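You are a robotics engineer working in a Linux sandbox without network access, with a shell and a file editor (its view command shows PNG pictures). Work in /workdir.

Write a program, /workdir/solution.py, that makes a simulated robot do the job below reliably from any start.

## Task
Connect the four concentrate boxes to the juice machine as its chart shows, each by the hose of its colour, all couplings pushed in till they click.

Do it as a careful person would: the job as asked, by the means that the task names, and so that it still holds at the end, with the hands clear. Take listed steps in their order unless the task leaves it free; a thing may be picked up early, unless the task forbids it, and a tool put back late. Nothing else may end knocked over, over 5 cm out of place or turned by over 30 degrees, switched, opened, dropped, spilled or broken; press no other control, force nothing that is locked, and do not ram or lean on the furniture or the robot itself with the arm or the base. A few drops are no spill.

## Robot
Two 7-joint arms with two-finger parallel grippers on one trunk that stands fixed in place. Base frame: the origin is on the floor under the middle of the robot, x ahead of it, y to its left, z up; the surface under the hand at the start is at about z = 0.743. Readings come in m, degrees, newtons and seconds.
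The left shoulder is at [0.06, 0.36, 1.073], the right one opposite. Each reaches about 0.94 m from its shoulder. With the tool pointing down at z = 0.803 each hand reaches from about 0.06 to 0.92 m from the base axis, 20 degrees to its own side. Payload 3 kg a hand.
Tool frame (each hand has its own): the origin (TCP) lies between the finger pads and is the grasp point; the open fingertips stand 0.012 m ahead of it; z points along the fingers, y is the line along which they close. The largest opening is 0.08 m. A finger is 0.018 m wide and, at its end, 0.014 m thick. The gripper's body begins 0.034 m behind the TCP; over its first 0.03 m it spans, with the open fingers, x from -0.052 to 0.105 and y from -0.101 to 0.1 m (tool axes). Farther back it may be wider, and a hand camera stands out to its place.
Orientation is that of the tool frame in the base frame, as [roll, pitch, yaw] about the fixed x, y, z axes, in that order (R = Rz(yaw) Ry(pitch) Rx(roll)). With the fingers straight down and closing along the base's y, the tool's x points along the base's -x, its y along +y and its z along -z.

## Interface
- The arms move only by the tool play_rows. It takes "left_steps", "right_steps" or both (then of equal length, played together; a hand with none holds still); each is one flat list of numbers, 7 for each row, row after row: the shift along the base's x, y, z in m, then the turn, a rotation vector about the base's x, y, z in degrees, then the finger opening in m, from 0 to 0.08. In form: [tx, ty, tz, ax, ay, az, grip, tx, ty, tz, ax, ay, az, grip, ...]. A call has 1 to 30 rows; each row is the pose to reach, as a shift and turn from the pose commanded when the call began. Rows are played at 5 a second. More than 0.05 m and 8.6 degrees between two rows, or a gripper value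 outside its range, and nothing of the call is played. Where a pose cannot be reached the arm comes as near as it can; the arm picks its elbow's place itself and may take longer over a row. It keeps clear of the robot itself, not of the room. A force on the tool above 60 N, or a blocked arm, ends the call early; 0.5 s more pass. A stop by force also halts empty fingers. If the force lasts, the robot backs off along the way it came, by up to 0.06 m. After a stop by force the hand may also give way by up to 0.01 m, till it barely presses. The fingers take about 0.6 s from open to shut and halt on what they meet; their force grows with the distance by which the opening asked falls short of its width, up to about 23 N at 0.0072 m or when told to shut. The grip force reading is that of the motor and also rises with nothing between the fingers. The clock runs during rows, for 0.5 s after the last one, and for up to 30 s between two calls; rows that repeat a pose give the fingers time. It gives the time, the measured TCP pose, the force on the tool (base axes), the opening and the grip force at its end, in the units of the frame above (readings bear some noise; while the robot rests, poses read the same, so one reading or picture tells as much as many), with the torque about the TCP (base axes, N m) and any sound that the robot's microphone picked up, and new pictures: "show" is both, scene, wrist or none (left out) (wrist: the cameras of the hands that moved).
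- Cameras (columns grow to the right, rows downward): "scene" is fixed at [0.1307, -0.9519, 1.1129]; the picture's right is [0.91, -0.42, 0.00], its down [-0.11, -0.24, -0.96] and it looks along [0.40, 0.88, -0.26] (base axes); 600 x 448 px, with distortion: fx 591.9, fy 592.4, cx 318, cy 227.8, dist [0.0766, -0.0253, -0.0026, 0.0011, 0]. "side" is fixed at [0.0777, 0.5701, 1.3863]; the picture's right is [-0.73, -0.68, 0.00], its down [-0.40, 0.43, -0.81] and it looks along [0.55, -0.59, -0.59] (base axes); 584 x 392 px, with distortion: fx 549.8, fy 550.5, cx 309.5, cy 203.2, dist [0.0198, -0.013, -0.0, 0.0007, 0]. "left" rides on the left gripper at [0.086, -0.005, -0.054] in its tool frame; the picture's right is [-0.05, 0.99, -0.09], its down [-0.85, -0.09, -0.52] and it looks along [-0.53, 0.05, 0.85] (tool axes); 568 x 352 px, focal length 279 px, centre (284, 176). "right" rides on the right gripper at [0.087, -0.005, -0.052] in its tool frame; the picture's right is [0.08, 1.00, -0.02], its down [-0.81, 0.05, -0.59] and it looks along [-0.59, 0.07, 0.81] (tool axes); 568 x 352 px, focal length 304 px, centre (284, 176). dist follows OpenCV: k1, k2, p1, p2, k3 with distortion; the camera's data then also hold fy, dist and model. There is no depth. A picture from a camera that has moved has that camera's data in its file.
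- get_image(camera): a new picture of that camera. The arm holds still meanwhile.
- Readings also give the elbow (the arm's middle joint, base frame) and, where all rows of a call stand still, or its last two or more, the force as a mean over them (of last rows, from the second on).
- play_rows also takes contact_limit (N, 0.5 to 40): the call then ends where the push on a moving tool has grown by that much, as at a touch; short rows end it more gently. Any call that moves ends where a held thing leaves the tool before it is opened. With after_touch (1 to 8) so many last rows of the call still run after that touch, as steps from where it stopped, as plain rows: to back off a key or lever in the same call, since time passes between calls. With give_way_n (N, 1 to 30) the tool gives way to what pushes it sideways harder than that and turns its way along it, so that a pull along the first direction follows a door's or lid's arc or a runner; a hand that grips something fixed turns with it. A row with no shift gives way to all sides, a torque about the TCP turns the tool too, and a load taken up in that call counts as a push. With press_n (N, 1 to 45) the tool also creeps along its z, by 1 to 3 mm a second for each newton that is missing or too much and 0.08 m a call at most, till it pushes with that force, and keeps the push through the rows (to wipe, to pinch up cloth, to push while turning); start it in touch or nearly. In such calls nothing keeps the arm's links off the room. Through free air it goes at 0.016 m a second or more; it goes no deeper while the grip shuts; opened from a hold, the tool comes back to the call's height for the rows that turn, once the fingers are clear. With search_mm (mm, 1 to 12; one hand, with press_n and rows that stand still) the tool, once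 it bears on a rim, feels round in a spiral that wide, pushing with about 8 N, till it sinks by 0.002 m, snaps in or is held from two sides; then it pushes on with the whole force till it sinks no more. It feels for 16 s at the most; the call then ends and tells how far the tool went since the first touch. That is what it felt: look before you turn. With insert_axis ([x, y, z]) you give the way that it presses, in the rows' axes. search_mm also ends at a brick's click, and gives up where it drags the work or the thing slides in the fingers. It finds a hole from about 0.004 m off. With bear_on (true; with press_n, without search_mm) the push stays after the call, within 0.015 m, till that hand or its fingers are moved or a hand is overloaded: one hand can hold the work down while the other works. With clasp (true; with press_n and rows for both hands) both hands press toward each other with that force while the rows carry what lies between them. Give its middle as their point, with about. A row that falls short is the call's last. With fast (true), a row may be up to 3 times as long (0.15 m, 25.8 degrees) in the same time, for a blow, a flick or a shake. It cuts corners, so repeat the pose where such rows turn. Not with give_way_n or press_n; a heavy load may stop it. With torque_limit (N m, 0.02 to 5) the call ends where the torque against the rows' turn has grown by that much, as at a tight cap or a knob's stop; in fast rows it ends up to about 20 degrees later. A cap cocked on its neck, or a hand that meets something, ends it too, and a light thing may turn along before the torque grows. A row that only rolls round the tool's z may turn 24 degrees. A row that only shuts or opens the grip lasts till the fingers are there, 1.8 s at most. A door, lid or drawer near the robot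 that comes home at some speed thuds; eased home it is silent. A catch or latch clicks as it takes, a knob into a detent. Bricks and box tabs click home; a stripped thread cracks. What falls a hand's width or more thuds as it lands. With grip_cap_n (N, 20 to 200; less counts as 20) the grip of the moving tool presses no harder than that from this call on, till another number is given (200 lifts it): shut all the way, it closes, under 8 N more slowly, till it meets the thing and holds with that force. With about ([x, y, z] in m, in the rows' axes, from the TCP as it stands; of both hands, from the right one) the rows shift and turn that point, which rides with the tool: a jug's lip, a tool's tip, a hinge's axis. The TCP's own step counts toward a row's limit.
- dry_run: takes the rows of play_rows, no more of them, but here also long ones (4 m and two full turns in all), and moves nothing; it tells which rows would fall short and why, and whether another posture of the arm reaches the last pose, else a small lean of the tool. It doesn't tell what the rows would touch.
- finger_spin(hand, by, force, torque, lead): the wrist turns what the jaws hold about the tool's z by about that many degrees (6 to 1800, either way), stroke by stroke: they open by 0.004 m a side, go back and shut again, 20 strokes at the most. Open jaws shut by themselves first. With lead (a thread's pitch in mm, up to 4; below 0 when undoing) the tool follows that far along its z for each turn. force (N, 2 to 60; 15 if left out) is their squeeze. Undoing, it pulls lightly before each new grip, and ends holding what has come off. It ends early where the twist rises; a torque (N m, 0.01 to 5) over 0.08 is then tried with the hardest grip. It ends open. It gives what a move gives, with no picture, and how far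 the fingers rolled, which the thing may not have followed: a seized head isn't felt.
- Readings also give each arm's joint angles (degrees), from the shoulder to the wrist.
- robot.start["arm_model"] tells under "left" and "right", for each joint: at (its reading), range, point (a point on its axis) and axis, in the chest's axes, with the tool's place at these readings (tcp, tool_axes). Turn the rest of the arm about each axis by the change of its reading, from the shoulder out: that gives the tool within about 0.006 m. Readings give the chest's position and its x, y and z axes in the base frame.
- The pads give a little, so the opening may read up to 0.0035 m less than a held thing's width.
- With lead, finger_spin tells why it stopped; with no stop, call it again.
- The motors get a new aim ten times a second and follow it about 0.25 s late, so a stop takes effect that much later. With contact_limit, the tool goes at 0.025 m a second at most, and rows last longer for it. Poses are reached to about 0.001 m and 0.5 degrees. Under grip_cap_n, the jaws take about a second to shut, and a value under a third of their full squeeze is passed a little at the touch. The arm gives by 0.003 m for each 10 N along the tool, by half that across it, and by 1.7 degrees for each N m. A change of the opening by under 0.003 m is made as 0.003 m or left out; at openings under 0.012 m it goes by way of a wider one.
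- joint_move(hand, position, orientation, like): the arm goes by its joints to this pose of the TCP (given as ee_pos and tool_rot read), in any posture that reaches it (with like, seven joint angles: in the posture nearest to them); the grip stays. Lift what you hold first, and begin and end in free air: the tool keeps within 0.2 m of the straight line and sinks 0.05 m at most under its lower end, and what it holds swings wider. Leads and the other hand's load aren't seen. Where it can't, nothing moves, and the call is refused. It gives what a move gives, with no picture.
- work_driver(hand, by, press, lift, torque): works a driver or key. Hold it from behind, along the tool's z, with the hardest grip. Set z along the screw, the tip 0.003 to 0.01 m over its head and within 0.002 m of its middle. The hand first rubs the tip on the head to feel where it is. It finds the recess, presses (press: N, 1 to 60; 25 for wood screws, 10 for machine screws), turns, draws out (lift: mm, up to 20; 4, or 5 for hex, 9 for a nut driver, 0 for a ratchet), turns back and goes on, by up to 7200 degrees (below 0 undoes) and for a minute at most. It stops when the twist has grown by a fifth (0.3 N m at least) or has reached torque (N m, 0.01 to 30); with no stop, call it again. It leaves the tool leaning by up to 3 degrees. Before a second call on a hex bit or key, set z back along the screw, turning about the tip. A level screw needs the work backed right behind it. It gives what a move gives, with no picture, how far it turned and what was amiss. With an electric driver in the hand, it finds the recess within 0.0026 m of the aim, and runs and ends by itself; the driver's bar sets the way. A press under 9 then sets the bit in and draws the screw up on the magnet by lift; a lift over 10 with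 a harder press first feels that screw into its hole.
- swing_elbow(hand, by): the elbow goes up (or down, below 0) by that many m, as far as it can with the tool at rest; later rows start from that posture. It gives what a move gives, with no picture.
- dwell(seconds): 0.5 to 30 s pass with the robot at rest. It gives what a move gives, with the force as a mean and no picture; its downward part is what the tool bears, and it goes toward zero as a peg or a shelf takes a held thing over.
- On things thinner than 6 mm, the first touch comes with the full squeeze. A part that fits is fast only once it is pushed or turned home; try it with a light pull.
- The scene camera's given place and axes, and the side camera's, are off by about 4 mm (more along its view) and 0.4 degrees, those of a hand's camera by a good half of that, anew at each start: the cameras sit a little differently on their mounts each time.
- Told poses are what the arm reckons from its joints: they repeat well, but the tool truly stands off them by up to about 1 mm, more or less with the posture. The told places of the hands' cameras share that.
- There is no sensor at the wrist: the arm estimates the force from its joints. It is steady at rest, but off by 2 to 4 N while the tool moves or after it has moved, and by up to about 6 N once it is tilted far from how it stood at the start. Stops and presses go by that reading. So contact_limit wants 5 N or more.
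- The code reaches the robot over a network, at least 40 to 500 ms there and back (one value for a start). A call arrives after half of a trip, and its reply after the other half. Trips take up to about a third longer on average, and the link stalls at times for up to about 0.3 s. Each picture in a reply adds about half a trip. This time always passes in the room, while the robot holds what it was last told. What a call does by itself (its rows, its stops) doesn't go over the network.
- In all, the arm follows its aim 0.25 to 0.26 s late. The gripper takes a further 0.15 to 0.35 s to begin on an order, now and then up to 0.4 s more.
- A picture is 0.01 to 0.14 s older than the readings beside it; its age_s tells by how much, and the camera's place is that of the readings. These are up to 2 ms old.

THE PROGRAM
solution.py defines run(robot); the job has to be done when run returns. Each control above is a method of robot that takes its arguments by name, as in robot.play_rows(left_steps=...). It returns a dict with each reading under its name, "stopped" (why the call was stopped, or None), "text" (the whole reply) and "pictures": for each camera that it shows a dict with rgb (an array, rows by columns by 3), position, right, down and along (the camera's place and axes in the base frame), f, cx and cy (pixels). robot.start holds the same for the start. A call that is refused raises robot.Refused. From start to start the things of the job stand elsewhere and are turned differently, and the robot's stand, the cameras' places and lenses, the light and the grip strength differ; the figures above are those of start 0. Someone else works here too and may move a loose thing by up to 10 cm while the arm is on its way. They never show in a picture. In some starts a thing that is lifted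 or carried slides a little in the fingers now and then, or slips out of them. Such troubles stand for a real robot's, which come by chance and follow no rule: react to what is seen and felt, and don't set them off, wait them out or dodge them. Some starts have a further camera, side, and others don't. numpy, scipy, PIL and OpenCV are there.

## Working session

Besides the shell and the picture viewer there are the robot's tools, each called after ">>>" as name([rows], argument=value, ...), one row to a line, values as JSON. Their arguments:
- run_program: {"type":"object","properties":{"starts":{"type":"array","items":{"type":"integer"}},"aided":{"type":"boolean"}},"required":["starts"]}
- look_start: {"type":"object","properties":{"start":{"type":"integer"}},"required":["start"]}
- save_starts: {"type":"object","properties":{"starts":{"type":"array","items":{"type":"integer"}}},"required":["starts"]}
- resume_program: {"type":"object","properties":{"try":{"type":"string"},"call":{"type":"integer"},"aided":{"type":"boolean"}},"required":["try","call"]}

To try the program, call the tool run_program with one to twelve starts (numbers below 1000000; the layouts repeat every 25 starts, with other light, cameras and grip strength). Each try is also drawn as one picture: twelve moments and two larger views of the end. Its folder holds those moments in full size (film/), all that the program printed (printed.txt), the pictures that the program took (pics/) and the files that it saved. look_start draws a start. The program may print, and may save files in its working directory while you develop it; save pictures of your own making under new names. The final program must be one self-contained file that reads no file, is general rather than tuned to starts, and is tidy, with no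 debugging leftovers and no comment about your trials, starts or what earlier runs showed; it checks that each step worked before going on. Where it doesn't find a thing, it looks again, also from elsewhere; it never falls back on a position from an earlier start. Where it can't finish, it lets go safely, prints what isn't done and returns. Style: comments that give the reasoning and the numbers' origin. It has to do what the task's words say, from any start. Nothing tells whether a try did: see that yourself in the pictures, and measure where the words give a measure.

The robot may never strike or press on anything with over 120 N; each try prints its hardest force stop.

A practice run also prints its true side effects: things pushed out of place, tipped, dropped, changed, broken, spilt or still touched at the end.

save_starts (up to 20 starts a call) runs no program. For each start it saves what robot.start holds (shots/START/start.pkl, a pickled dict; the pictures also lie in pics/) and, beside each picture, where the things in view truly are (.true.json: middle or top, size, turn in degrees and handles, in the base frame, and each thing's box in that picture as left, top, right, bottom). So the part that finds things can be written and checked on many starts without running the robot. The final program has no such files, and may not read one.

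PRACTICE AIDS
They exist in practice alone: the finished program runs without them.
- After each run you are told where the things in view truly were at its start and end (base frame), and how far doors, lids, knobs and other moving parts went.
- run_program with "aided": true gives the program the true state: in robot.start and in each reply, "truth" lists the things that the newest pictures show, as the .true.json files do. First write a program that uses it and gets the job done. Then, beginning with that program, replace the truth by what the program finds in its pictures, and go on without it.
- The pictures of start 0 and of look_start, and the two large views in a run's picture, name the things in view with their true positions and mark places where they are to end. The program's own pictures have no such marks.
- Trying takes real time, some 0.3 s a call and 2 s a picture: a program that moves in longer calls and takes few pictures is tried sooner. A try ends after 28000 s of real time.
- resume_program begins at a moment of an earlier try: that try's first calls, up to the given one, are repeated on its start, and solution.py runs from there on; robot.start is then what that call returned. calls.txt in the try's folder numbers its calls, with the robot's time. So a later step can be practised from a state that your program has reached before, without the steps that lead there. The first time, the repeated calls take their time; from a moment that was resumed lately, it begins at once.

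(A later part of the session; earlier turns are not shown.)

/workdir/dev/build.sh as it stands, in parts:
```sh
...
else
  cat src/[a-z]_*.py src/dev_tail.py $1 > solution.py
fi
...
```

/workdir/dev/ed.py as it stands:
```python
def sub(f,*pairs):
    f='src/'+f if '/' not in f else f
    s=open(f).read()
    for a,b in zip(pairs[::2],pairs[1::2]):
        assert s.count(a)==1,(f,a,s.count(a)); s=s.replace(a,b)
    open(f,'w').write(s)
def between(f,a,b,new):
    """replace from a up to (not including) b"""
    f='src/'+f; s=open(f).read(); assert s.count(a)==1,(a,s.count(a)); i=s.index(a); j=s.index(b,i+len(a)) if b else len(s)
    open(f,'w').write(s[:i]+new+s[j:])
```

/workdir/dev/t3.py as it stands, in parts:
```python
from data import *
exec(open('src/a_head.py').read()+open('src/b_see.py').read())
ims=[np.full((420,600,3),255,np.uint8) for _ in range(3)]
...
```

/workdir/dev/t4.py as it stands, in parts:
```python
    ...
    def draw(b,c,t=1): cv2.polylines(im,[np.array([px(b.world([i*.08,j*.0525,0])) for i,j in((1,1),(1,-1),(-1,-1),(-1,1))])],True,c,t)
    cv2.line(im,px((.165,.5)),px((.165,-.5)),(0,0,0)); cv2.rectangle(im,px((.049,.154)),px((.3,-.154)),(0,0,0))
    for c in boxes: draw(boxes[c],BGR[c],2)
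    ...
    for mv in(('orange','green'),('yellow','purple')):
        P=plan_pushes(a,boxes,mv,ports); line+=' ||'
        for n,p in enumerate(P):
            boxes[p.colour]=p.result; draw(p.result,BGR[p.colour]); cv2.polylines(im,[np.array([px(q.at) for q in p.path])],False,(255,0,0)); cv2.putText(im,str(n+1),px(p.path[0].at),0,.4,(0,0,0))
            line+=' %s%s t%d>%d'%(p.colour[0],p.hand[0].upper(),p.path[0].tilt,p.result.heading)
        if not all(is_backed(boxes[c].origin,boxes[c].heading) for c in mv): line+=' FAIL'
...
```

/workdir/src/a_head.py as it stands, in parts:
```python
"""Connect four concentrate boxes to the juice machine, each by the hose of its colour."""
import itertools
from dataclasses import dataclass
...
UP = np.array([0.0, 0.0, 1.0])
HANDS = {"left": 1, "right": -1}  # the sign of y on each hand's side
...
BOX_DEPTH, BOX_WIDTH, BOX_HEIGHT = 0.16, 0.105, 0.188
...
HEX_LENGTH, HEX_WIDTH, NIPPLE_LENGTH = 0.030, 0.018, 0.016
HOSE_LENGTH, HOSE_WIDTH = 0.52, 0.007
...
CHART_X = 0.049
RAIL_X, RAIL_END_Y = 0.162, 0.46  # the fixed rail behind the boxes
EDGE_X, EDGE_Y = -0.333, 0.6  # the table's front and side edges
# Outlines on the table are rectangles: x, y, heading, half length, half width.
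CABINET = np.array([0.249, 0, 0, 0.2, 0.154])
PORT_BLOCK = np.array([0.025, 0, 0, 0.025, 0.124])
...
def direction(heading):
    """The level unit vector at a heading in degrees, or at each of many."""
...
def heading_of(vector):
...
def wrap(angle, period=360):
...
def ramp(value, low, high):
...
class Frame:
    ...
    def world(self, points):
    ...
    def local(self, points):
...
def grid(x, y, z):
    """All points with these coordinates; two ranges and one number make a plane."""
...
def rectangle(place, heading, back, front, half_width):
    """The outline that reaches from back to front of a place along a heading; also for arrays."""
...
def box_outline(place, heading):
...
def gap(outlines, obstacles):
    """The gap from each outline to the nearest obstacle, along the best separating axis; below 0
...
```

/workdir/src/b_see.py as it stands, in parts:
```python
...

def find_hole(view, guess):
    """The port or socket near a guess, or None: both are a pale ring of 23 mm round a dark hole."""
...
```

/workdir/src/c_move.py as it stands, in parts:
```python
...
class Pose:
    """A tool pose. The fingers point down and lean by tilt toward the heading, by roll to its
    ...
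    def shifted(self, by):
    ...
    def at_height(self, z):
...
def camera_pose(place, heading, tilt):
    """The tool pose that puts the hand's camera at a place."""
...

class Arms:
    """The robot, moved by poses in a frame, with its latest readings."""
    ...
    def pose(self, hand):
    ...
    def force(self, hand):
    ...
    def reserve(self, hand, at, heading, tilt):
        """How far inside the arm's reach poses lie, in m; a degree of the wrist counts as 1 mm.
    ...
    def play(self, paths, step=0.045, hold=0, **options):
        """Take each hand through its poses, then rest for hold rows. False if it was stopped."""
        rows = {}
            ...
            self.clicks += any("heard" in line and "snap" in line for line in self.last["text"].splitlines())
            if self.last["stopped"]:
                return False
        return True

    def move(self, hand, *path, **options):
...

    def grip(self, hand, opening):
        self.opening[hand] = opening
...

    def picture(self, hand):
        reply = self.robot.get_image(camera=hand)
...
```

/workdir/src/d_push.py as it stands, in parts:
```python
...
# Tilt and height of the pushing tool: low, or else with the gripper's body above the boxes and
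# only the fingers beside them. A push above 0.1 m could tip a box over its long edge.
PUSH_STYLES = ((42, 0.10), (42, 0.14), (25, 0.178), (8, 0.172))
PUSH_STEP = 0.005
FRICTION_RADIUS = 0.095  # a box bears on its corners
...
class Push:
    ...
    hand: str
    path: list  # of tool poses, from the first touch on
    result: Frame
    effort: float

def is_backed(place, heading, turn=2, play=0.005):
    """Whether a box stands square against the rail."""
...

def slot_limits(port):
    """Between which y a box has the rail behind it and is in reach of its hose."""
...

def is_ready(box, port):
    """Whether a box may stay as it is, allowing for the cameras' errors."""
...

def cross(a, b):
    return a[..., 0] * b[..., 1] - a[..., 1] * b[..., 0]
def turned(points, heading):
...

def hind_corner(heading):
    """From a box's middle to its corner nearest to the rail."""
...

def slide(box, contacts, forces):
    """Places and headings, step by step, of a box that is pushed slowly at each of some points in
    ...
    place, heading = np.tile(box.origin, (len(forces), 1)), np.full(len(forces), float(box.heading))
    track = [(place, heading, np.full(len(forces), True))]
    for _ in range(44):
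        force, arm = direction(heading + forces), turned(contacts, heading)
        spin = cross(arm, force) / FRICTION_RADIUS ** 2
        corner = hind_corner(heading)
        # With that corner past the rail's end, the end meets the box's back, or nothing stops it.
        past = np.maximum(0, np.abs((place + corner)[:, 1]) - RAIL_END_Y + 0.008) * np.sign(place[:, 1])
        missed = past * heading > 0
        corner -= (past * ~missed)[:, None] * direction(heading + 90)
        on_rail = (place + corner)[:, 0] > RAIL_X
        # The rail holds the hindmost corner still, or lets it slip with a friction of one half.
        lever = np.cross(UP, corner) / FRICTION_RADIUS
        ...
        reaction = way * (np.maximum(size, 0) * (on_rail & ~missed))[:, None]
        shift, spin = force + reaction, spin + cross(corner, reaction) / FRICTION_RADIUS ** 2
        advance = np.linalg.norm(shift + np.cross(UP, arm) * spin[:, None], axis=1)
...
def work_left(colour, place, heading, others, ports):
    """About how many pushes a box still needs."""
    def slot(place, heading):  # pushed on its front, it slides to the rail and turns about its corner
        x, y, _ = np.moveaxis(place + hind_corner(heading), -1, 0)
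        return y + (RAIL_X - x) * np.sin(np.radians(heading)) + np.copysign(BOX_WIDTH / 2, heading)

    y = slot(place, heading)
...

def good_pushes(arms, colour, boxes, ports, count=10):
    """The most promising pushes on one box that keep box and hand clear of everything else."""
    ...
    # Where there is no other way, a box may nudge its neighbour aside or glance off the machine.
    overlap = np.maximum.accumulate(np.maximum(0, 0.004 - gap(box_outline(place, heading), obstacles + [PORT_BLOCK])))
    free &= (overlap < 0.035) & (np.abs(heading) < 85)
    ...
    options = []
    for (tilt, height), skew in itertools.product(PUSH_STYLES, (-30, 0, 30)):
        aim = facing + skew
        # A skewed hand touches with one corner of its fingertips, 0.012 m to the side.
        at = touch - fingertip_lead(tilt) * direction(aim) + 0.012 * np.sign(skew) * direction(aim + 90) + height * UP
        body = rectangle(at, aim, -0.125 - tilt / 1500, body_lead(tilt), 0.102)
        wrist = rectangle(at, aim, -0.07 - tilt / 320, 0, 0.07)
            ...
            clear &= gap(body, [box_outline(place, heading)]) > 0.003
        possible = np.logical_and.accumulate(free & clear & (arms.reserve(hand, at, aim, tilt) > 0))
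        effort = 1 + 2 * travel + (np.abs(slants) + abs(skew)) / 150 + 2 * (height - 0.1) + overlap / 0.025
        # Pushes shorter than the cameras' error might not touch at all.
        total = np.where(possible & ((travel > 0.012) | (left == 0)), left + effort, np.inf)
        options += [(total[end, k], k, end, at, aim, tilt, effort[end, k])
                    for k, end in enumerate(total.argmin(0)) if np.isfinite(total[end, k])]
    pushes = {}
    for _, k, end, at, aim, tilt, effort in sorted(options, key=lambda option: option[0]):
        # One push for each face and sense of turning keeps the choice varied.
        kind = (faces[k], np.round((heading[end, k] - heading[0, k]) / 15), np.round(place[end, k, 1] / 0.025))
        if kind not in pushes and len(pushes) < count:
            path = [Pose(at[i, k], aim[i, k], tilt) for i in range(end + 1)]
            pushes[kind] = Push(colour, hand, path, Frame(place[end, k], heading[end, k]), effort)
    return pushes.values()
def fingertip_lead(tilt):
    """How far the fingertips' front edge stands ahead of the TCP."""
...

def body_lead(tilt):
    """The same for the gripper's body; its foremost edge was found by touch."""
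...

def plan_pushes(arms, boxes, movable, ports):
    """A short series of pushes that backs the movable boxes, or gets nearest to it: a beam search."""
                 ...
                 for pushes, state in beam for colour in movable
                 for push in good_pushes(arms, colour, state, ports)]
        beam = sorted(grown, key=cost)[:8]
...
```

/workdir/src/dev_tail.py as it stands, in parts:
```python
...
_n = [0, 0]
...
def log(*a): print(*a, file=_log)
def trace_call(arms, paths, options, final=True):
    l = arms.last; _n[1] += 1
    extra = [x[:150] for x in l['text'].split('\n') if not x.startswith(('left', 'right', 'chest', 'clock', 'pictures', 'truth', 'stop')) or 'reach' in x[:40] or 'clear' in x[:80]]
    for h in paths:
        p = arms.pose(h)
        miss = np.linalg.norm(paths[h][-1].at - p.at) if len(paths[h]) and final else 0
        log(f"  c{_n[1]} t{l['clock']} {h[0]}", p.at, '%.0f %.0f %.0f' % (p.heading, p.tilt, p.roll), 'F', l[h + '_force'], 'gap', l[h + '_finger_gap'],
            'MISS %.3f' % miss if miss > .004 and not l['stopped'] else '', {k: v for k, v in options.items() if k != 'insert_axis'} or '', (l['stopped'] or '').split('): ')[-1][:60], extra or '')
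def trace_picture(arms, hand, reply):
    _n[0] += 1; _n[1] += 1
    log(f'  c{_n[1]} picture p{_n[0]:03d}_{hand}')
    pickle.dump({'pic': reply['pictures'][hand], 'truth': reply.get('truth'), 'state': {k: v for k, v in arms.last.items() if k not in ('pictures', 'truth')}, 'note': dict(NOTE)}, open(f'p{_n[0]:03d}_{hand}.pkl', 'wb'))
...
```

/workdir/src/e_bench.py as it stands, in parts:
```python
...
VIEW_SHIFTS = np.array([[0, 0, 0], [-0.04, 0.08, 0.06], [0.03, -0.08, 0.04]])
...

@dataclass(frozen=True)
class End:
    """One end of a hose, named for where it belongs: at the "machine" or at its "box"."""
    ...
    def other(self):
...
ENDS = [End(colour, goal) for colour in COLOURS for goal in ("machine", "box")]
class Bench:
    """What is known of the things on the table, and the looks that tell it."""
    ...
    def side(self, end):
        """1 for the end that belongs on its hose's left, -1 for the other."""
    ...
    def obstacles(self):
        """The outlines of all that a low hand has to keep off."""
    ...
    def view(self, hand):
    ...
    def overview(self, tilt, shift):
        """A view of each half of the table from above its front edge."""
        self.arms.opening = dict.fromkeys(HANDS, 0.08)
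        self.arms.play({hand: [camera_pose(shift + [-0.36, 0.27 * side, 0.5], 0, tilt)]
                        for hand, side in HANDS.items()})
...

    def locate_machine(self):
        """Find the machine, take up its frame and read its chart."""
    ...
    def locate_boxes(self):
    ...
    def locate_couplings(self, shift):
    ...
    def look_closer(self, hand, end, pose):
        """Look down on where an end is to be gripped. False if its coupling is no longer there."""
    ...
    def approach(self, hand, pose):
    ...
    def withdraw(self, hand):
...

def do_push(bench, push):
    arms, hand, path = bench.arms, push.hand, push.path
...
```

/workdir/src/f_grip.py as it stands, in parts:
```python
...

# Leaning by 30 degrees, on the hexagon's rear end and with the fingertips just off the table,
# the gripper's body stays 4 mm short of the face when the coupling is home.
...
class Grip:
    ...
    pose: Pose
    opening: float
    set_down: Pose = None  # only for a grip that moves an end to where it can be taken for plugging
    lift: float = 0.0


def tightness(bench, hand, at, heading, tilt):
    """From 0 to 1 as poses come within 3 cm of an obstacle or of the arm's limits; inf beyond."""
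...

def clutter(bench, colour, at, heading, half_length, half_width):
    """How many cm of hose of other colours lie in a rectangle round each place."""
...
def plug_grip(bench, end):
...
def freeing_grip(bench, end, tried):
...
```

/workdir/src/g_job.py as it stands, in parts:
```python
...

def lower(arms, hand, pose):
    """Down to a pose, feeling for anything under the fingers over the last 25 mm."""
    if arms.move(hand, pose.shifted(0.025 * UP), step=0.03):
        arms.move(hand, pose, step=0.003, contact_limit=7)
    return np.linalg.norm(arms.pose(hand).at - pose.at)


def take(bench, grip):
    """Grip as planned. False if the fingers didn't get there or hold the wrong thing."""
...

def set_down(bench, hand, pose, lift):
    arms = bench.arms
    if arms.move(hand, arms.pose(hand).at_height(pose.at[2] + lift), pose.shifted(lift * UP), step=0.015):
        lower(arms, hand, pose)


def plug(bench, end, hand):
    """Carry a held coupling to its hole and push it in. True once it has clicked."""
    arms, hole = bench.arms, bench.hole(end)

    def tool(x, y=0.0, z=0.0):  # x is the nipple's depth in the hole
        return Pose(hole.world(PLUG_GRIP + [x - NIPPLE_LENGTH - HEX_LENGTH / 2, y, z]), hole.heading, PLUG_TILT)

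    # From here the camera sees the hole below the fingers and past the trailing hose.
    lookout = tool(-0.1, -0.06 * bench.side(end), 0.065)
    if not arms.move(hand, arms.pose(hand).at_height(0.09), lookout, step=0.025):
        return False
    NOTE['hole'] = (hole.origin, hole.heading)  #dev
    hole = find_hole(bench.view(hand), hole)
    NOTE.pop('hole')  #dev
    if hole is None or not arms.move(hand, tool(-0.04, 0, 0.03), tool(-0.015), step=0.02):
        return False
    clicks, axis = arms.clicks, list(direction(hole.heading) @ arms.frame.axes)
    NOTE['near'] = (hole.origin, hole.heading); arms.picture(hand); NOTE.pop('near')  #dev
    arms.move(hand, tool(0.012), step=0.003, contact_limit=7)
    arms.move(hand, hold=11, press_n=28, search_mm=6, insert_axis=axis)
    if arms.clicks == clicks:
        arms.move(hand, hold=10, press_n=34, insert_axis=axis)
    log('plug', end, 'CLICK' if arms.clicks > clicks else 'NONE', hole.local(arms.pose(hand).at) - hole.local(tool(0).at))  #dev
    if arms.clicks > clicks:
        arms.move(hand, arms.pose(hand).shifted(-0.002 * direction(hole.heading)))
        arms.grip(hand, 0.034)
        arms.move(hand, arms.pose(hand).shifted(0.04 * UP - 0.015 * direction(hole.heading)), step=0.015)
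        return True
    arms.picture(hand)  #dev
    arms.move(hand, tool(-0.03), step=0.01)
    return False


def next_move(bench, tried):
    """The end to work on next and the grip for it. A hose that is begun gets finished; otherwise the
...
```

```bash
cd /workdir && cp -r src src_013 && python - <<'EOF'
import sys; sys.path.insert(0,'dev')
from ed import *
sub('a_head.py','''RAIL_X, RAIL_END_Y = 0.162, 0.46  # the fixed rail behind the boxes
''','''RAIL_X, RAIL_END_Y = 0.162, 0.46  # the fixed rail behind the boxes
FOOT_X, FOOT_END_Y = 0.141, 0.178  # the machine's bolted feet stand out in front of it
''')
between('b_see.py','def find_hole',None,'')
sub('c_move.py','''            if self.last["stopped"]:
                return False
''','''            if self.last["stopped"] or "out of reach" in self.last["text"]:
                return False
''','''then rest for hold rows. False if it was stopped."""''','''then rest for hold rows. False if one fell short."""''',
'''    def picture(self, hand):''','''    def untwist(self, hand, pose):
        """Rows let the upper arm and forearm drift about their own axes, in the end to their limits.
        In free air, take up a pose with a posture like the one at the start."""
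        twists = np.take(self.last[f"{hand}_joint angles"], [2, 4])
        if np.abs(twists).max() > 35 or np.linalg.norm(self.pose(hand).at - pose.at) > 0.01:
            rotation = Pose(pose.at, pose.heading + self.frame.heading, pose.tilt).rotation
            with contextlib.suppress(self.robot.Refused):
                self.last = self.robot.joint_move(
                    hand=hand, position=self.frame.world(pose.at).tolist(),
                    orientation=rotation.as_euler("xyz", degrees=True).tolist(), like=self.model[hand]["at"])
            log('  untwist', hand, twists); trace_call(self, {hand: [pose]}, {})  #dev

    def picture(self, hand):''',
'''class Arms:''','''def hand_room(at, heading, tilt, obstacles):
    """How far a low hand stays off some obstacles. Its outline from above was found by touch: the
    wide body, a lug in front of it and the camera behind; higher up, the wrist leans out further."""
    parts = (rectangle(at, heading, -0.035 - tilt / 900, 0.03 - tilt / 1100, 0.102),
             rectangle(at, heading, 0, 0.053 - tilt / 1000, 0.025),
             rectangle(at, heading, -0.12 - tilt / 1000, -0.03, 0.048))
    wrist = rectangle(at, heading, -0.07 - tilt / 220, -tilt / 600, 0.07)
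    return np.min([gap(part, obstacles) for part in parts] + [gap(wrist, [CABINET])], 0)


class Arms:''')
sub('a_head.py','import itertools','import contextlib\nimport itertools')
sub('d_push.py','''# only the fingers beside them. A push above 0.1 m could tip a box over its long edge.
PUSH_STYLES = ((42, 0.10), (42, 0.14), (25, 0.178), (8, 0.172))''','''# only the fingers beside them. Any but the lowest push could tip a box over its long edge.
PUSH_STYLES = ((42, 0.08), (42, 0.11), (25, 0.178), (8, 0.172))''')
between('d_push.py','def is_backed','def slot_limits','')
between('d_push.py','def is_ready','def cross','')
between('d_push.py','def hind_corner','def slide','''def hind_corner(place, heading):
    """From a box's middle to the corner that meets the rail or a foot first, and the slack left there."""
    corners = np.array([BOX_DEPTH * direction(heading) + BOX_WIDTH * direction(heading + side) for side in (90, -90)]) / 2
    x, y, _ = np.moveaxis(place + corners, -1, 0)
    slack = np.where(np.abs(y) < FOOT_END_Y, FOOT_X, RAIL_X) - x
    return np.where((slack[0] < slack[1])[..., None], *corners), slack.min(0)


def is_backed(place, heading, turn=2, play=0.005):
    """Whether a box stands square against the rail or a foot."""
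    return (np.abs(heading) < turn) & (hind_corner(place, heading)[1] < play)


''')
sub('d_push.py','corner = hind_corner(heading)\n','corner, slack = hind_corner(place, heading)\n',
'RAIL_END_Y + 0.008)','RAIL_END_Y + 0.012)',
'''        corner -= (past * ~missed)[:, None] * direction(heading + 90)
        on_rail = (place + corner)[:, 0] > RAIL_X
''','''        inset = (past * ~missed)[:, None] * direction(heading + 90)
        corner, on_rail = corner - inset, slack + inset[:, 0] < 0
''','''        x, y, _ = np.moveaxis(place + hind_corner(heading), -1, 0)
        return y + (RAIL_X - x) * np.sin(np.radians(heading)) + np.copysign(BOX_WIDTH / 2, heading)
''','''        corner, slack = hind_corner(place, heading)
        return (place + corner)[..., 1] + slack * np.sin(np.radians(heading)) + cross(corner, direction(heading))
''')
between('d_push.py','        body = rectangle(at, aim, -0.125','        possible = np.logical_and','''        if height < 0.17:
            clear = hand_room(at, aim, tilt, obstacles + [box_outline(place, heading)] * (skew != 0)
                              + [PORT_BLOCK] * (height < 0.1)) > 0.006
        else:
            clear = gap(rectangle(at, aim, -0.03 - tilt / 2500, 0.012, 0.018), obstacles) > 0.006
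        clear &= (hand_room(at, aim, tilt, [CABINET]) > 0.012) & ((height < 0.1) | (faces == 0))
''')
between('d_push.py','def body_lead','def plan_pushes','')
sub('d_push.py','''def good_pushes(arms, colour, boxes, ports, count=10):''','''def good_pushes(arms, colour, boxes, ports, tried, count=10):''',
'''        effort = 1 + 2 * travel + (np.abs(slants) + abs(skew)) / 150 + 2 * (height - 0.1) + overlap / 0.025
''','''        effort = 0.6 + 2 * travel + (np.abs(slants) + abs(skew)) / 150 + 5 * height + overlap / 0.025
        effort += sum(2.0 * (np.linalg.norm(at[0] - push.path[0].at, axis=1) < 0.01) for push in tried)
''','def plan_pushes(arms, boxes, movable, ports):','def plan_pushes(arms, boxes, movable, ports, tried):','good_pushes(arms, colour, state, ports)','good_pushes(arms, colour, state, ports, tried)')
sub('dev/t4.py','plan_pushes(a,boxes,mv,ports)','plan_pushes(a,boxes,mv,ports,[])',"' %s%s t%d>%d'%(p.colour[0],p.hand[0].upper(),p.path[0].tilt,","' %s z%d>%d'%(p.colour[0],100*p.path[0].at[2],",'px((.165,.5)),px((.165,-.5))','px((.162,.46)),px((.162,-.46))')
EOF
python dev/t4.py
```

```text
200 || o z8>1 g z8>0 || y z8>-26 y z17>-1 p z11>0 4.8s
202 || o z8>18 o z17>1 g z8>0 || y z8>-1 p z17>-1 4.5s
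204 || o z17>-1 g z17>1 || y z8>-8 y z11>0 p z8>0 4.9s
206 || o z8>45 g z17>1 FAIL || y z8>-9 p z8>-1 y z8>-1 10.7s
208 || o z8>-53 o z17>-1 g z8>1 || y z8>-44 p z11>0 y z8>-38 y z17>-1 7.9s
213 || o z8>28 o z17>1 g z8>1 || y z8>1 p z8>-1 4.6s
216 || o z8>19 o z8>1 FAIL || y z8>-26 y z17>0 p z8>0 11.2s
218 || g z8>-1 o z8>1 || p z8>0 y z8>1 2.3s
219 || o z8>25 g z8>-1 o z8>1 || p z8>-1 y z8>-8 y z11>-1 6.5s
220 || o z8>14 o z8>1 g z8>1 || p z8>0 y z8>1 4.6s
222 || o z17>0 g z8>1 || y z8>0 p z17>-1 3.4s
224 || o z8>-48 g z8>1 o z11>-1 || y z8>-24 y z17>0 p z11>-1 6.5s
301 || o z8>15 o z8>1 g z8>1 || p z17>1 y z17>1 5.0s
305 || g z8>1 o z8>0 || p z11>0 y z8>1 3.5s
307 || g z8>1 o z8>0 || y z8>1 p z8>-1 3.6s
309 || o z11>0 g z8>0 || y z17>0 p z11>0 3.6s
310 || o z8>0 g z17>1 || p z11>0 y z17>1 3.6s
311 || o z17>0 g z8>0 || y z8>-1 1.9s
312 || g z8>1 o z8>0 || y z17>1 p z17>0 3.4s
314 || o z8>0 g z8>0 || p z17>-1 y z8>-1 3.5s
315 || o z8>1 g z8>1 || p z8>1 y z8>0 9.5s
317 || g z8>0 o z8>1 || p z8>-1 y z8>0 2.8s
321 || o z8>25 o z17>0 g z8>1 || p z8>-1 y z8>1 5.1s
```

View /workdir/view/b.png

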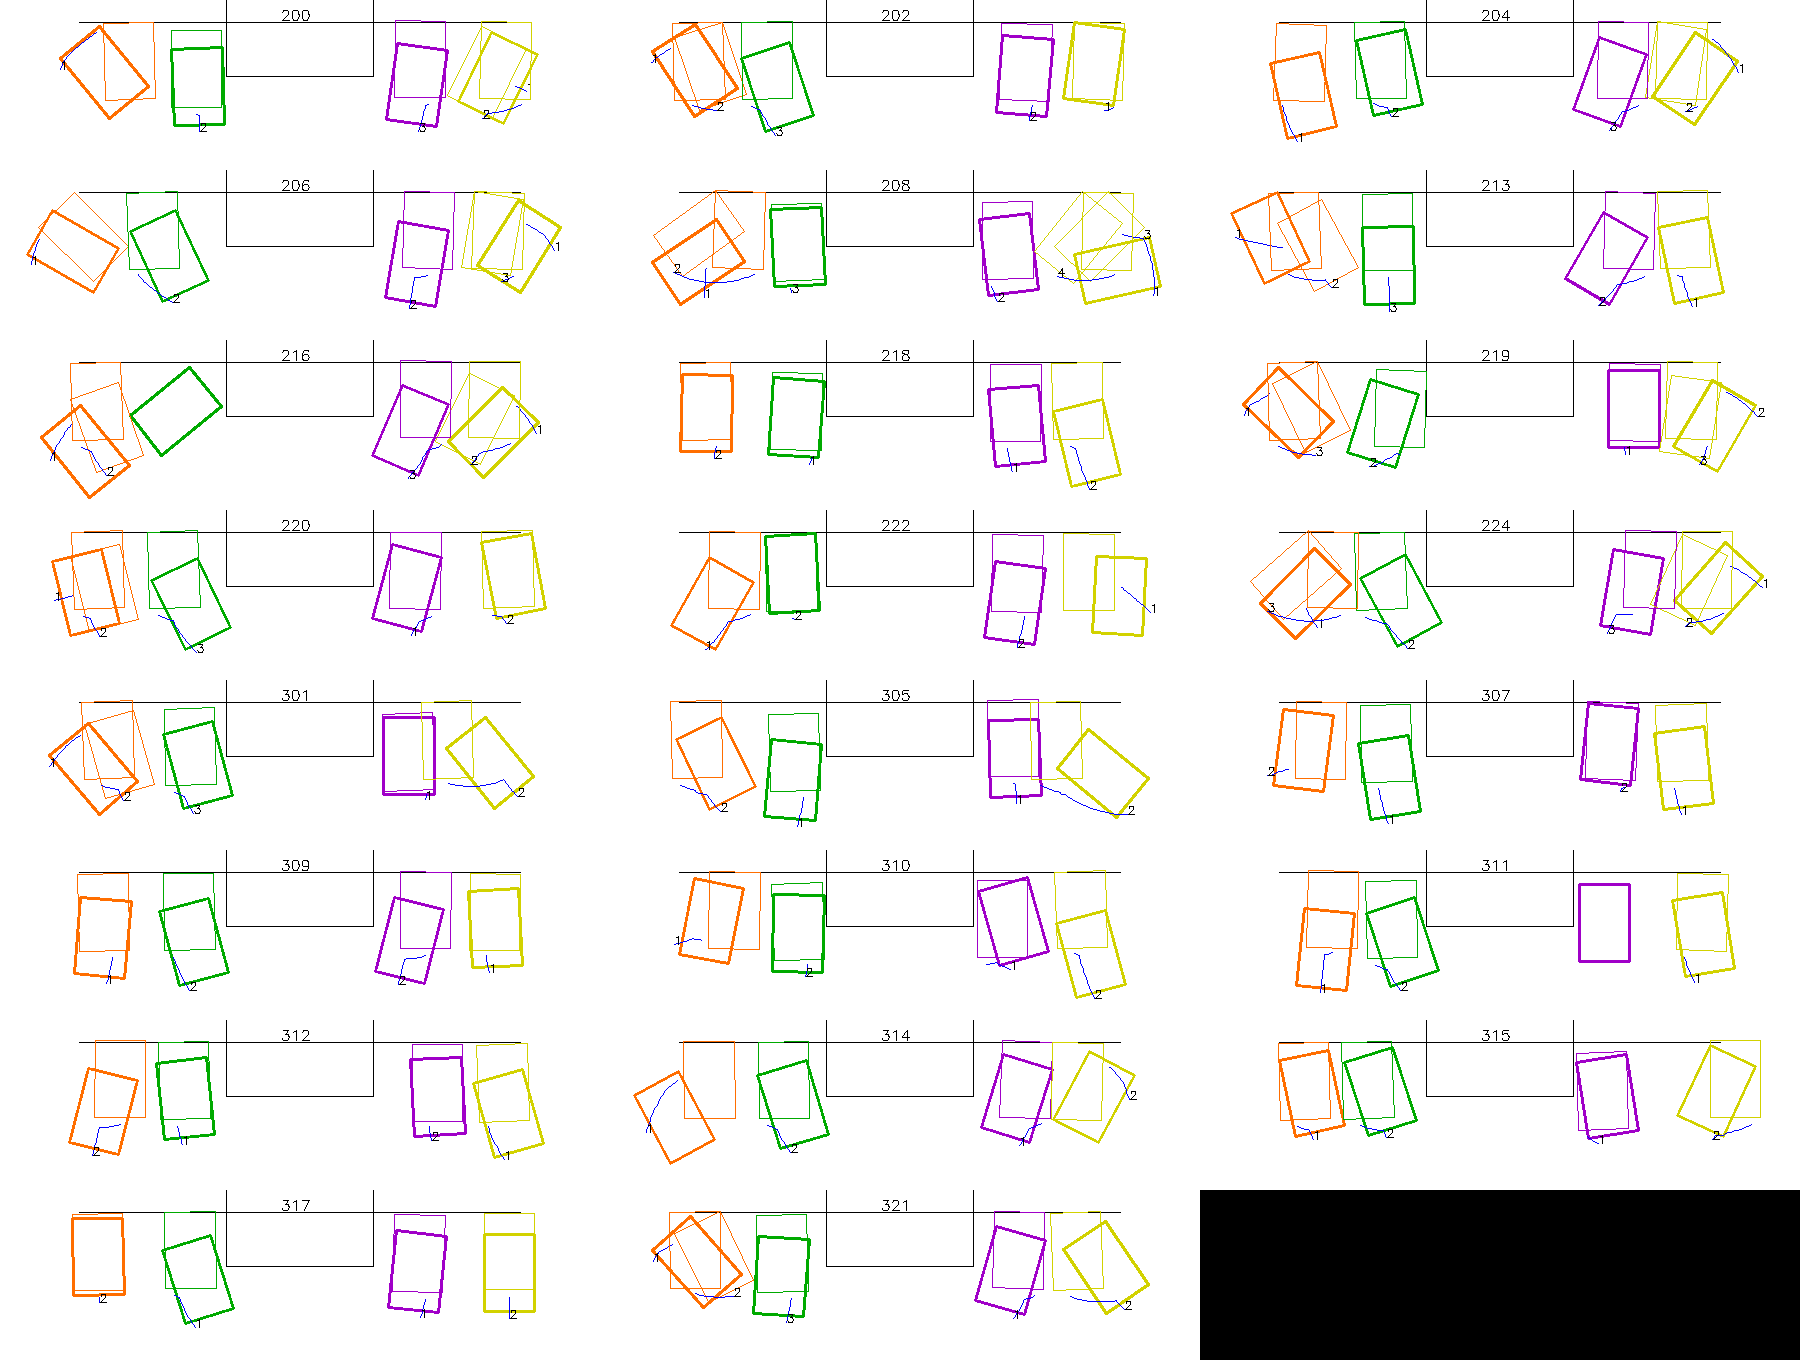

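```bash
cd /workdir && python - <<'EOF'
import sys; sys.path.insert(0,'dev')
from ed import *
between('d_push.py','        inset = (past','        shift, spin = force + reaction','''        inset = (past * ~missed)[:, None] * direction(heading + 90)
        corner, on_rail = corner - inset, slack + inset[:, 0] < 0
        # Short of the rail, the inner rear corner may meet the machine's side.
        inner = (BOX_DEPTH * direction(heading) + BOX_WIDTH * direction(heading - outward)) / 2
        on_side = ~on_rail & (gap(rectangle(place + inner, 0, 0, 0, 0), [CABINET]) < 0.002)
        corner, facing = np.where(on_side[:, None], inner, corner), np.where(on_side, outward, 180)
        # Either wall holds that corner still, or lets it slip with a friction of one half.
        lever, normal = np.cross(UP, corner) / FRICTION_RADIUS, direction(facing)
        speed = force + np.cross(UP, corner) * spin[:, None]
        holding = lever * (dot(lever, speed) / (1 + dot(lever, lever)))[:, None] - speed
        way = direction(facing + np.clip(wrap(heading_of(holding) - facing), -27, 27))
        size = -dot(speed, normal) / (dot(way, normal) + dot(lever, normal) * dot(lever, way))
        reaction = way * (np.maximum(size, 0) * (on_side | on_rail & ~missed))[:, None]
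''')
sub('d_push.py','''    track = [(place, heading, np.full(len(forces), True))]
''','''    track, outward = [(place, heading, np.full(len(forces), True))], np.copysign(90, box.origin[1])
''','''def cross(a, b):''','''def dot(a, b):
    return (a * b).sum(-1)


def cross(a, b):''','''    path: list  # of tool poses, from the first touch on
''','''    opening: float
    path: list  # of tool poses, from 17 mm (twice the cameras' error) before the first touch on
''','''(-30, 0, 30)):
        aim = facing + skew
        # A skewed hand touches with one corner of its fingertips, 0.012 m to the side.
        at = touch - fingertip_lead(tilt) * direction(aim) + 0.012 * np.sign(skew) * direction(aim + 90) + height * UP
''','''(-60, -30, 0, 30, 60)):
        # A skewed hand touches with one finger's outer corner; a low one spreads it out past the lug.
        aim, opening = facing + skew, 0.04 if skew and height < 0.17 else 0.004
        at = touch - fingertip_lead(tilt) * direction(aim) + height * UP
        at += np.sign(skew) * (opening / 2 + 0.012) * direction(aim + 90)
''','push.path[0].at, axis=1)','push.path[1].at, axis=1)',
'(total[end, k], k, end, at, aim, tilt, effort[end, k])','(total[end, k], k, end, at, aim, tilt, opening, effort[end, k])',
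'for _, k, end, at, aim, tilt, effort in','for _, k, end, at, aim, tilt, opening, effort in',
'''            pushes[kind] = Push(colour, hand, path,''','''            path.insert(0, path[0].shifted(-0.017 * direction(facing[0, k])))
            pushes[kind] = Push(colour, hand, opening, path,''',
'(np.abs(slants) + abs(skew)) / 150','np.abs(slants) / 120 + abs(skew) / 300',
'0.012, 0.018), obstacles)','0.012, 0.02), obstacles)',
'np.maximum(0, 0.004 - gap(box_outline','np.maximum(0, 0.002 - gap(box_outline')
sub('dev/t4.py',"' %s z%d>%d'%(p.colour[0],","' %s%sz%d>%d'%(p.colour[0],' *'[p.opening>.02],")
EOF
python dev/t4.py
```

```text
200 || o z8>1 g z8>-1 || y z8>-26 y*z8>-1 p z11>0 8.0s
202 || o z8>18 o*z8>1 g z8>0 || y z8>-1 p*z8>-1 7.5s
204 || o*z8>-1 g*z11>1 || y z8>-13 y*z8>-1 p z8>0 8.2s
206 || o z8>45 g z17>1 FAIL || y z8>-9 p z8>-1 y z8>-1 17.8s
208 || o z8>-53 o z17>-1 g z8>1 || y z8>-44 p z11>0 y z8>-38 y*z8>-1 12.8s
213 || o z8>28 g z8>1 o*z8>1 || y z8>1 p z8>-1 7.4s
216 || g z17>-1 o z8>17 o z8>1 || y z8>-26 y*z8>0 p z8>0 10.3s
218 || g z8>-1 o z8>1 || p z8>0 y z8>1 4.2s
219 || o z8>25 g z8>0 o z8>1 || y z8>-8 y*z8>-1 p z8>0 10.1s
220 || o z8>14 o z8>1 g z8>1 || p z8>0 y z8>1 7.7s
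222 || g z8>1 o z11>0 || y z8>0 p z11>0 5.2s
224 || g z8>1 o*z8>0 o z17>0 || y z8>-24 y*z8>0 p*z8>-1 9.8s
301 || o z8>15 o z8>1 g z8>1 || p*z11>-1 y z17>1 7.7s
305 || g z8>1 o z8>0 || p z11>0 y z8>1 5.5s
307 || g z8>1 o z8>-1 || y z8>1 p z8>-1 5.5s
309 || o z11>0 g z8>0 || y*z8>1 p z11>0 5.5s
310 || o*z8>-1 g*z11>0 || p z11>0 y z17>1 5.6s
311 || o*z8>-1 g z8>0 || y z8>-1 3.1s
312 || g z8>1 o z8>0 || y z17>1 p*z8>1 5.4s
314 || o z8>0 g z8>0 || p z17>-1 y z8>-1 5.5s
315 || o z8>1 g z8>1 || p z8>1 y z8>0 16.0s
317 || g z8>0 o z8>1 || p z8>-1 y z8>0 4.7s
321 || o z8>24 g z8>1 o*z8>0 || p z8>-1 y z8>1 8.2s
```

```bash
cd /workdir && python - <<'EOF'
import sys; sys.path.insert(0,'dev')
from ed import *
between('d_push.py','def plan_pushes',None,'''def plan_pushes(arms, boxes, movable, ports, tried):
    """A short series of pushes that backs the movable boxes, or gets nearest to it: a best-first search."""
    def plan(pushes, state):
        left = sum(work_left(colour, state[colour].origin, state[colour].heading,
                             [box for name, box in state.items() if name != colour], ports)
                   for colour in movable)
        return 1.2 * left + sum(push.effort for push in pushes), left, pushes, state

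    def cell(state):
        return tuple(np.round([[*state[colour].origin / 0.02, state[colour].heading / 10] for colour in movable]).flat)

    queue, visited = [plan([], boxes)], {}
    while queue and len(visited) < 80:
        queue.sort(key=lambda entry: entry[0])
        cost, left, pushes, state = queue.pop(0)
        if left == 0:
            return pushes
        if cell(state) not in visited:
            visited[cell(state)] = (cost if pushes else np.inf, pushes)
            queue += [plan(pushes + [push], {**state, colour: push.result})
                      for colour in movable for push in good_pushes(arms, colour, state, ports, tried)]
    return min(visited.values(), key=lambda entry: entry[0])[1]


''')
sub('d_push.py','tried, count=10):','tried):','len(pushes) < count','len(pushes) < 16')
EOF
python dev/t4.py
```

```text
200 || o z8>1 g z8>-1 || p z11>-1 y z8>-23 y*z8>-1 1.9s
202 || o z8>18 o*z8>1 g z8>0 || y z8>-1 p*z8>-1 1.5s
204 || o*z8>-1 g*z11>1 || y z8>-13 y*z8>-1 p z8>0 1.6s
206 || o z8>50 o z17>0 o z8>0 g z8>0 || y z8>-9 y z8>-1 p z8>-1 8.7s
208 || o*z8>0 g z8>1 o z17>0 || y z8>-48 p z11>0 y z8>-47 y z17>-1 3.4s
213 || o z8>28 o*z8>1 g z8>1 || p z17>-1 y z8>-1 1.5s
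216 || o z8>19 o z8>1 g*z11>-1 || y z8>-26 y*z8>0 p z8>0 1.7s
218 || g z8>-1 o z8>1 || p z8>0 y z8>1 1.2s
219 || o z8>25 o*z8>1 g z8>-1 || y z8>-8 y*z8>-1 p z8>0 1.8s
220 || g z17>1 o z8>14 o z8>1 || p z8>0 y z8>1 1.5s
222 || o z17>0 g z8>1 || y z8>0 p z11>0 1.2s
224 || o*z8>8 o z17>1 g z8>1 || y z8>-22 p z17>-1 y z8>-17 y*z8>0 2.7s
301 || o z8>15 o z8>1 g z8>1 || y z17>1 p*z11>-1 1.5s
305 || o*z8>0 g z8>1 || y z8>8 y z17>1 p z11>0 1.4s
307 || g z8>1 o z8>-1 || y z8>1 p z8>-1 1.2s
309 || g z8>1 o z11>0 || p*z8>-1 y z17>0 1.2s
310 || o*z8>-1 g*z11>0 || p z11>0 y z17>1 1.2s
311 || g z17>0 o z8>-1 || y z8>-1 0.9s
312 || g z8>1 o z8>0 || y z17>1 p*z8>1 1.2s
314 || o z8>0 g z8>0 || y z8>-1 p z17>-1 1.2s
315 || o z8>1 g z8>1 || p z8>1 y z8>-35 y z8>-46 y*z8>-1 3.5s
317 || g z8>0 o z8>1 || p z8>-1 y z8>0 1.2s
321 || o z8>24 o*z8>0 g z8>1 || p z8>-1 y z8>1 1.5s
```

```bash
cd /workdir && python - <<'EOF'
import sys; sys.path.insert(0,'dev')
from ed import *
between('e_bench.py','        self.arms.play({hand: [camera_pose(shift','    def locate_machine','''        poses = {hand: camera_pose(shift + [-0.36, 0.27 * side, 0.5], 0, tilt) for hand, side in HANDS.items()}
        self.arms.play({hand: [pose] for hand, pose in poses.items()})
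        for hand, pose in poses.items():
            self.arms.untwist(hand, pose)
        return [self.view(hand) for hand in HANDS]

''')
between('e_bench.py','def do_push',None,'''def is_ready(bench, colour):
    """Whether a box may stay as it is: backed within the cameras' error, in reach of its hose, and
    square enough to leave the hand room at all holes near it."""
    box, (low, high) = bench.boxes[colour], slot_limits(bench.ports[colour])
    poses = [plug_pose(hole, NIPPLE_LENGTH) for hole in map(bench.hole, set(ENDS) - bench.plugged)]
    roomy = all(hand_room(pose.at, pose.heading, pose.tilt, bench.obstacles()) > 0.004
                for pose in poses if abs(pose.at[1] - box.origin[1]) < 0.19)
    return (is_backed(box.origin, box.heading, 14 if roomy else 3.5, 0.015)
            and all(low - 0.014 < y < high + 0.014 for _, y, _ in box.world(grid([-0.08, 0.08], 0, 0))))


def do_push(bench, push):
    arms, hand, path = bench.arms, push.hand, push.path
    arms.opening[hand] = push.opening
    if bench.approach(hand, path[0]) and arms.feel(hand, path[0]):
        # The arm gives under the load, and a chattering box stops a call early: so the push goes
        # on for as long as it gets further. 28 N is more than any box's friction.
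        for _ in range(10):
            before = arms.pose(hand).at
            rest = path[np.argmin([np.linalg.norm(pose.at - before) for pose in path]):]
            arms.move(hand, *rest[1:-1:3], rest[-1], contact_limit=max(28 - np.linalg.norm(arms.force(hand)), 8))
            if min(np.linalg.norm(arms.pose(hand).at - place) for place in (before, path[-1].at)) < 0.003:
                break
        here = arms.pose(hand)
        arms.move(hand, here.shifted(turned(path[0].at - path[1].at, here.heading - path[0].heading)), step=0.006)
    bench.withdraw(hand)


def back_boxes(bench, tried):
    """Find the boxes and push those that need it against the rail, with a new look after a push on each side."""
    while True:
        bench.locate_boxes()
        plans = []
        for side in HANDS.values():
            movable = [colour for colour, box in bench.boxes.items()
                       if box.origin[1] * side > 0 and End(colour, "box") not in bench.plugged
                       and not is_ready(bench, colour) and sum(push.colour == colour for push in tried) < 9]
            if movable:
                plans.append(plan_pushes(bench.arms, bench.boxes, movable, bench.ports, tried))
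                log('plan', ' ; '.join('%s z%d%s n%d > %.3f %.3f %.0f' % (p.colour, 100 * p.path[0].at[2], '*' * (p.opening > .02), len(p.path), *p.result.origin[:2], p.result.heading) for p in plans[-1]))  #dev
        if not any(plans):
            return
        for plan in filter(None, plans):
            do_push(bench, plan[0])
            tried.append(plan[0])


''')
sub('c_move.py','''    def grip(self, hand, opening):''','''    def feel(self, hand, *path):
        """Move slowly, as is due among things, and stop at a touch or a taut hose."""
        return self.move(hand, *path, step=0.02, contact_limit=11)

    def grip(self, hand, opening):''')
between('f_grip.py','# Leaning by 30','@dataclass','''# Leaning by 30 degrees, on the hexagon's rear 11 mm and with the fingertips just off the table,
# the gripper's lug stays 10 mm short of the face when the coupling is home.
PLUG_TILT, PLUG_GRIP = 30, np.array([-0.018, 0, 0.0065])


''')
between('f_grip.py','def tightness','def clutter','''def plug_pose(hole, depth, y=0.0, z=0.0):
    """The tool pose that holds a coupling's nipple so deep in a hole."""
    return Pose(hole.world(PLUG_GRIP + [depth - NIPPLE_LENGTH - HEX_LENGTH / 2, y, z]), hole.heading, PLUG_TILT)


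def tightness(bench, hand, at, heading, tilt):
    """From 0 to 1 as poses come within 3 cm of an obstacle or of the arm's limits; inf beyond."""
    margin = np.minimum(hand_room(at, heading, tilt, bench.obstacles()) - 0.006, bench.arms.reserve(hand, at, heading, tilt))
    return np.where(margin > 0, ramp(margin, 0.03, 0), np.inf)


''')
between('g_job.py','def lower','def take','''def lower(arms, hand, pose):
    """Down to a pose, with a lighter touch over the last 25 mm; gives the distance that is left."""
    if arms.feel(hand, pose.shifted(0.025 * UP)):
        arms.move(hand, pose, step=0.003, contact_limit=7)
    return np.linalg.norm(arms.pose(hand).at - pose.at)


''')
between('g_job.py','def set_down',None,'''def set_down(bench, hand, pose, lift):
    arms = bench.arms
    arrived = arms.feel(hand, arms.pose(hand).at_height(pose.at[2] + lift), pose.shifted(lift * UP))
    lower(arms, hand, pose if arrived else arms.pose(hand).at_height(pose.at[2] + HOSE_WIDTH))


def carry(arms, hand, hole):
    """Bring a held coupling before a hole, over the plugged ones; the hand turns only where its
    corners, 0.14 m out, miss the machine and the boxes."""
    lifted, before = arms.pose(hand).at_height(0.085), plug_pose(hole, -0.06, 0, 0.03)
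    back = max(0, lifted.at[0] + 0.15) * ramp(abs(wrap(lifted.heading)), 15, 45)
    clear = lifted.shifted([-back, np.clip(before.at[1] - lifted.at[1], -back, back), 0])
    return arms.feel(hand, lifted, clear, before, plug_pose(hole, -0.02, 0, 0.01))


def push_in(arms, hand, hole):
    """Feel for a hole with the held coupling and push it in. True once it has clicked."""
    clicks, inward = arms.clicks, direction(hole.heading)

    def press(force, **options):
        arms.move(hand, hold=11, press_n=force, insert_axis=list(inward @ arms.frame.axes), **options)
        log('  depth', hole.local(arms.pose(hand).at) - hole.local(plug_pose(hole, 0).at), arms.clicks > clicks)  #dev
        return arms.clicks > clicks

    # The search finds a hole from 4 mm off. A first try may only slide a box home against the rail.
    for y, z in ((0, 0), (0, 0), (0.005, 0), (-0.005, 0), (0, 0.005), (0, -0.005)):
        if not (arms.feel(hand, plug_pose(hole, -0.015, y, z)) and holds_hexagon(arms, hand)):
            return False
        arms.move(hand, plug_pose(hole, 0.025, y, z), step=0.003, contact_limit=7)
        if arms.clicks > clicks or press(28, search_mm=6) or press(35):
            return True
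        arms.picture(hand)  #dev
        arms.move(hand, arms.pose(hand).shifted(-0.03 * inward), step=0.005)
    return False


def plug(bench, end, hand):
    arms, hole = bench.arms, bench.hole(end)
    if not (carry(arms, hand, hole) and push_in(arms, hand, hole)):
        log('plug', end, 'NONE')  #dev
        return False
    log('plug', end, 'CLICK')  #dev
    arms.move(hand, arms.pose(hand).shifted(0.00025 * arms.force(hand)))  # the arm has given by this much
    arms.grip(hand, 0.034)
    arms.move(hand, arms.pose(hand).shifted(0.04 * UP - 0.015 * direction(hole.heading)), step=0.015)
    return True


def next_move(bench, tried):
    """The end to work on next and the grip for it. A hose that is begun gets finished; otherwise the
    hindmost comes first, since plugged hoses would bar the way to it. Of its ends, the one that
    draws the hose after it comes before the one that would shove it."""
    def rank(end):
        hindmost = max(coupling.origin[0] for other, coupling in bench.loose.items() if other.colour == end.colour)
        shove = bench.side(end) * (bench.loose[end].origin - bench.hole(end).origin)[1]
        return len(tried[end]) // 3, end.other not in bench.plugged, -hindmost, not grips[end], shove

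    grips = {end: plug_grip(bench, end) for end in bench.loose}
    for end in sorted(grips, key=rank):
        grip = grips[end] or freeing_grip(bench, end, tried[end])
        if grip:
            return end, grip
    return None, None


def connect_all(bench, pushes):
    tried = {end: [] for end in ENDS}
    shifts = itertools.cycle(VIEW_SHIFTS)
    shift = next(shifts)
    for _ in range(24):
        if len(bench.plugged) == len(ENDS):
            return
        bench.locate_couplings(shift)
        end, grip = next_move(bench, tried)
        log('NEXT', end, grip)  #dev
        if end is None:
            shift = next(shifts)
            continue
        if bench.look_closer(grip.hand, end, grip.pose):
            grip = plug_grip(bench, end) or freeing_grip(bench, end, tried[end]) or grip
            log('GRIP', grip)  #dev
            if take(bench, grip):
                if grip.set_down:
                    set_down(bench, grip.hand, grip.set_down, grip.lift)
                elif plug(bench, end, grip.hand):
                    bench.plugged.add(end)
                else:
                    set_down(bench, grip.hand, grip.pose, 0.07)
            else: log('take failed')  #dev
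            let_go(bench, grip.hand)
            if end not in bench.plugged and not grip.set_down:
                back_boxes(bench, pushes)
        tried[end].append(grip.pose)


def run(robot):
    bench, pushes = Bench(Arms(robot)), []
    try:
        bench.locate_machine()
        back_boxes(bench, pushes)
        bench.locate_couplings(VIEW_SHIFTS[0])
        feel_table(bench)
        connect_all(bench, pushes)
        bench.overview(-7, VIEW_SHIFTS[0])
    except Unfinished as reason:
        print(f"Stopped: {reason}.")
    for end in ENDS:
        if end not in bench.plugged:
            print(f"Not done: the {end.colour} hose isn't connected to the {end.goal}.")


''')
sub('dev_tail.py',"""'stop')) or 'reach' in x[:40] or 'clear' in x[:80]]""","""'stop')) or 'reach' in x[:40] or 'clear' in x[:80]]
    options = {k: round(v) for k, v in options.items() if k != 'insert_axis'}""","""'gap', l[h + '_finger_gap'],""","""'g', l[h + '_finger_gap'], 'J', ' '.join('%d' % l[h + '_joint angles'][k] for k in (2, 4, 5, 6)),""",
"""log(f'  c{_n[1]} picture p{_n[0]:03d}_{hand}')""","""log(f'  c{_n[1]} real {time.strftime("%H:%M:%S")} picture p{_n[0]:03d}_{hand}')""")
EOF
dev/build.sh
```

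```text
1192 solution.py
```

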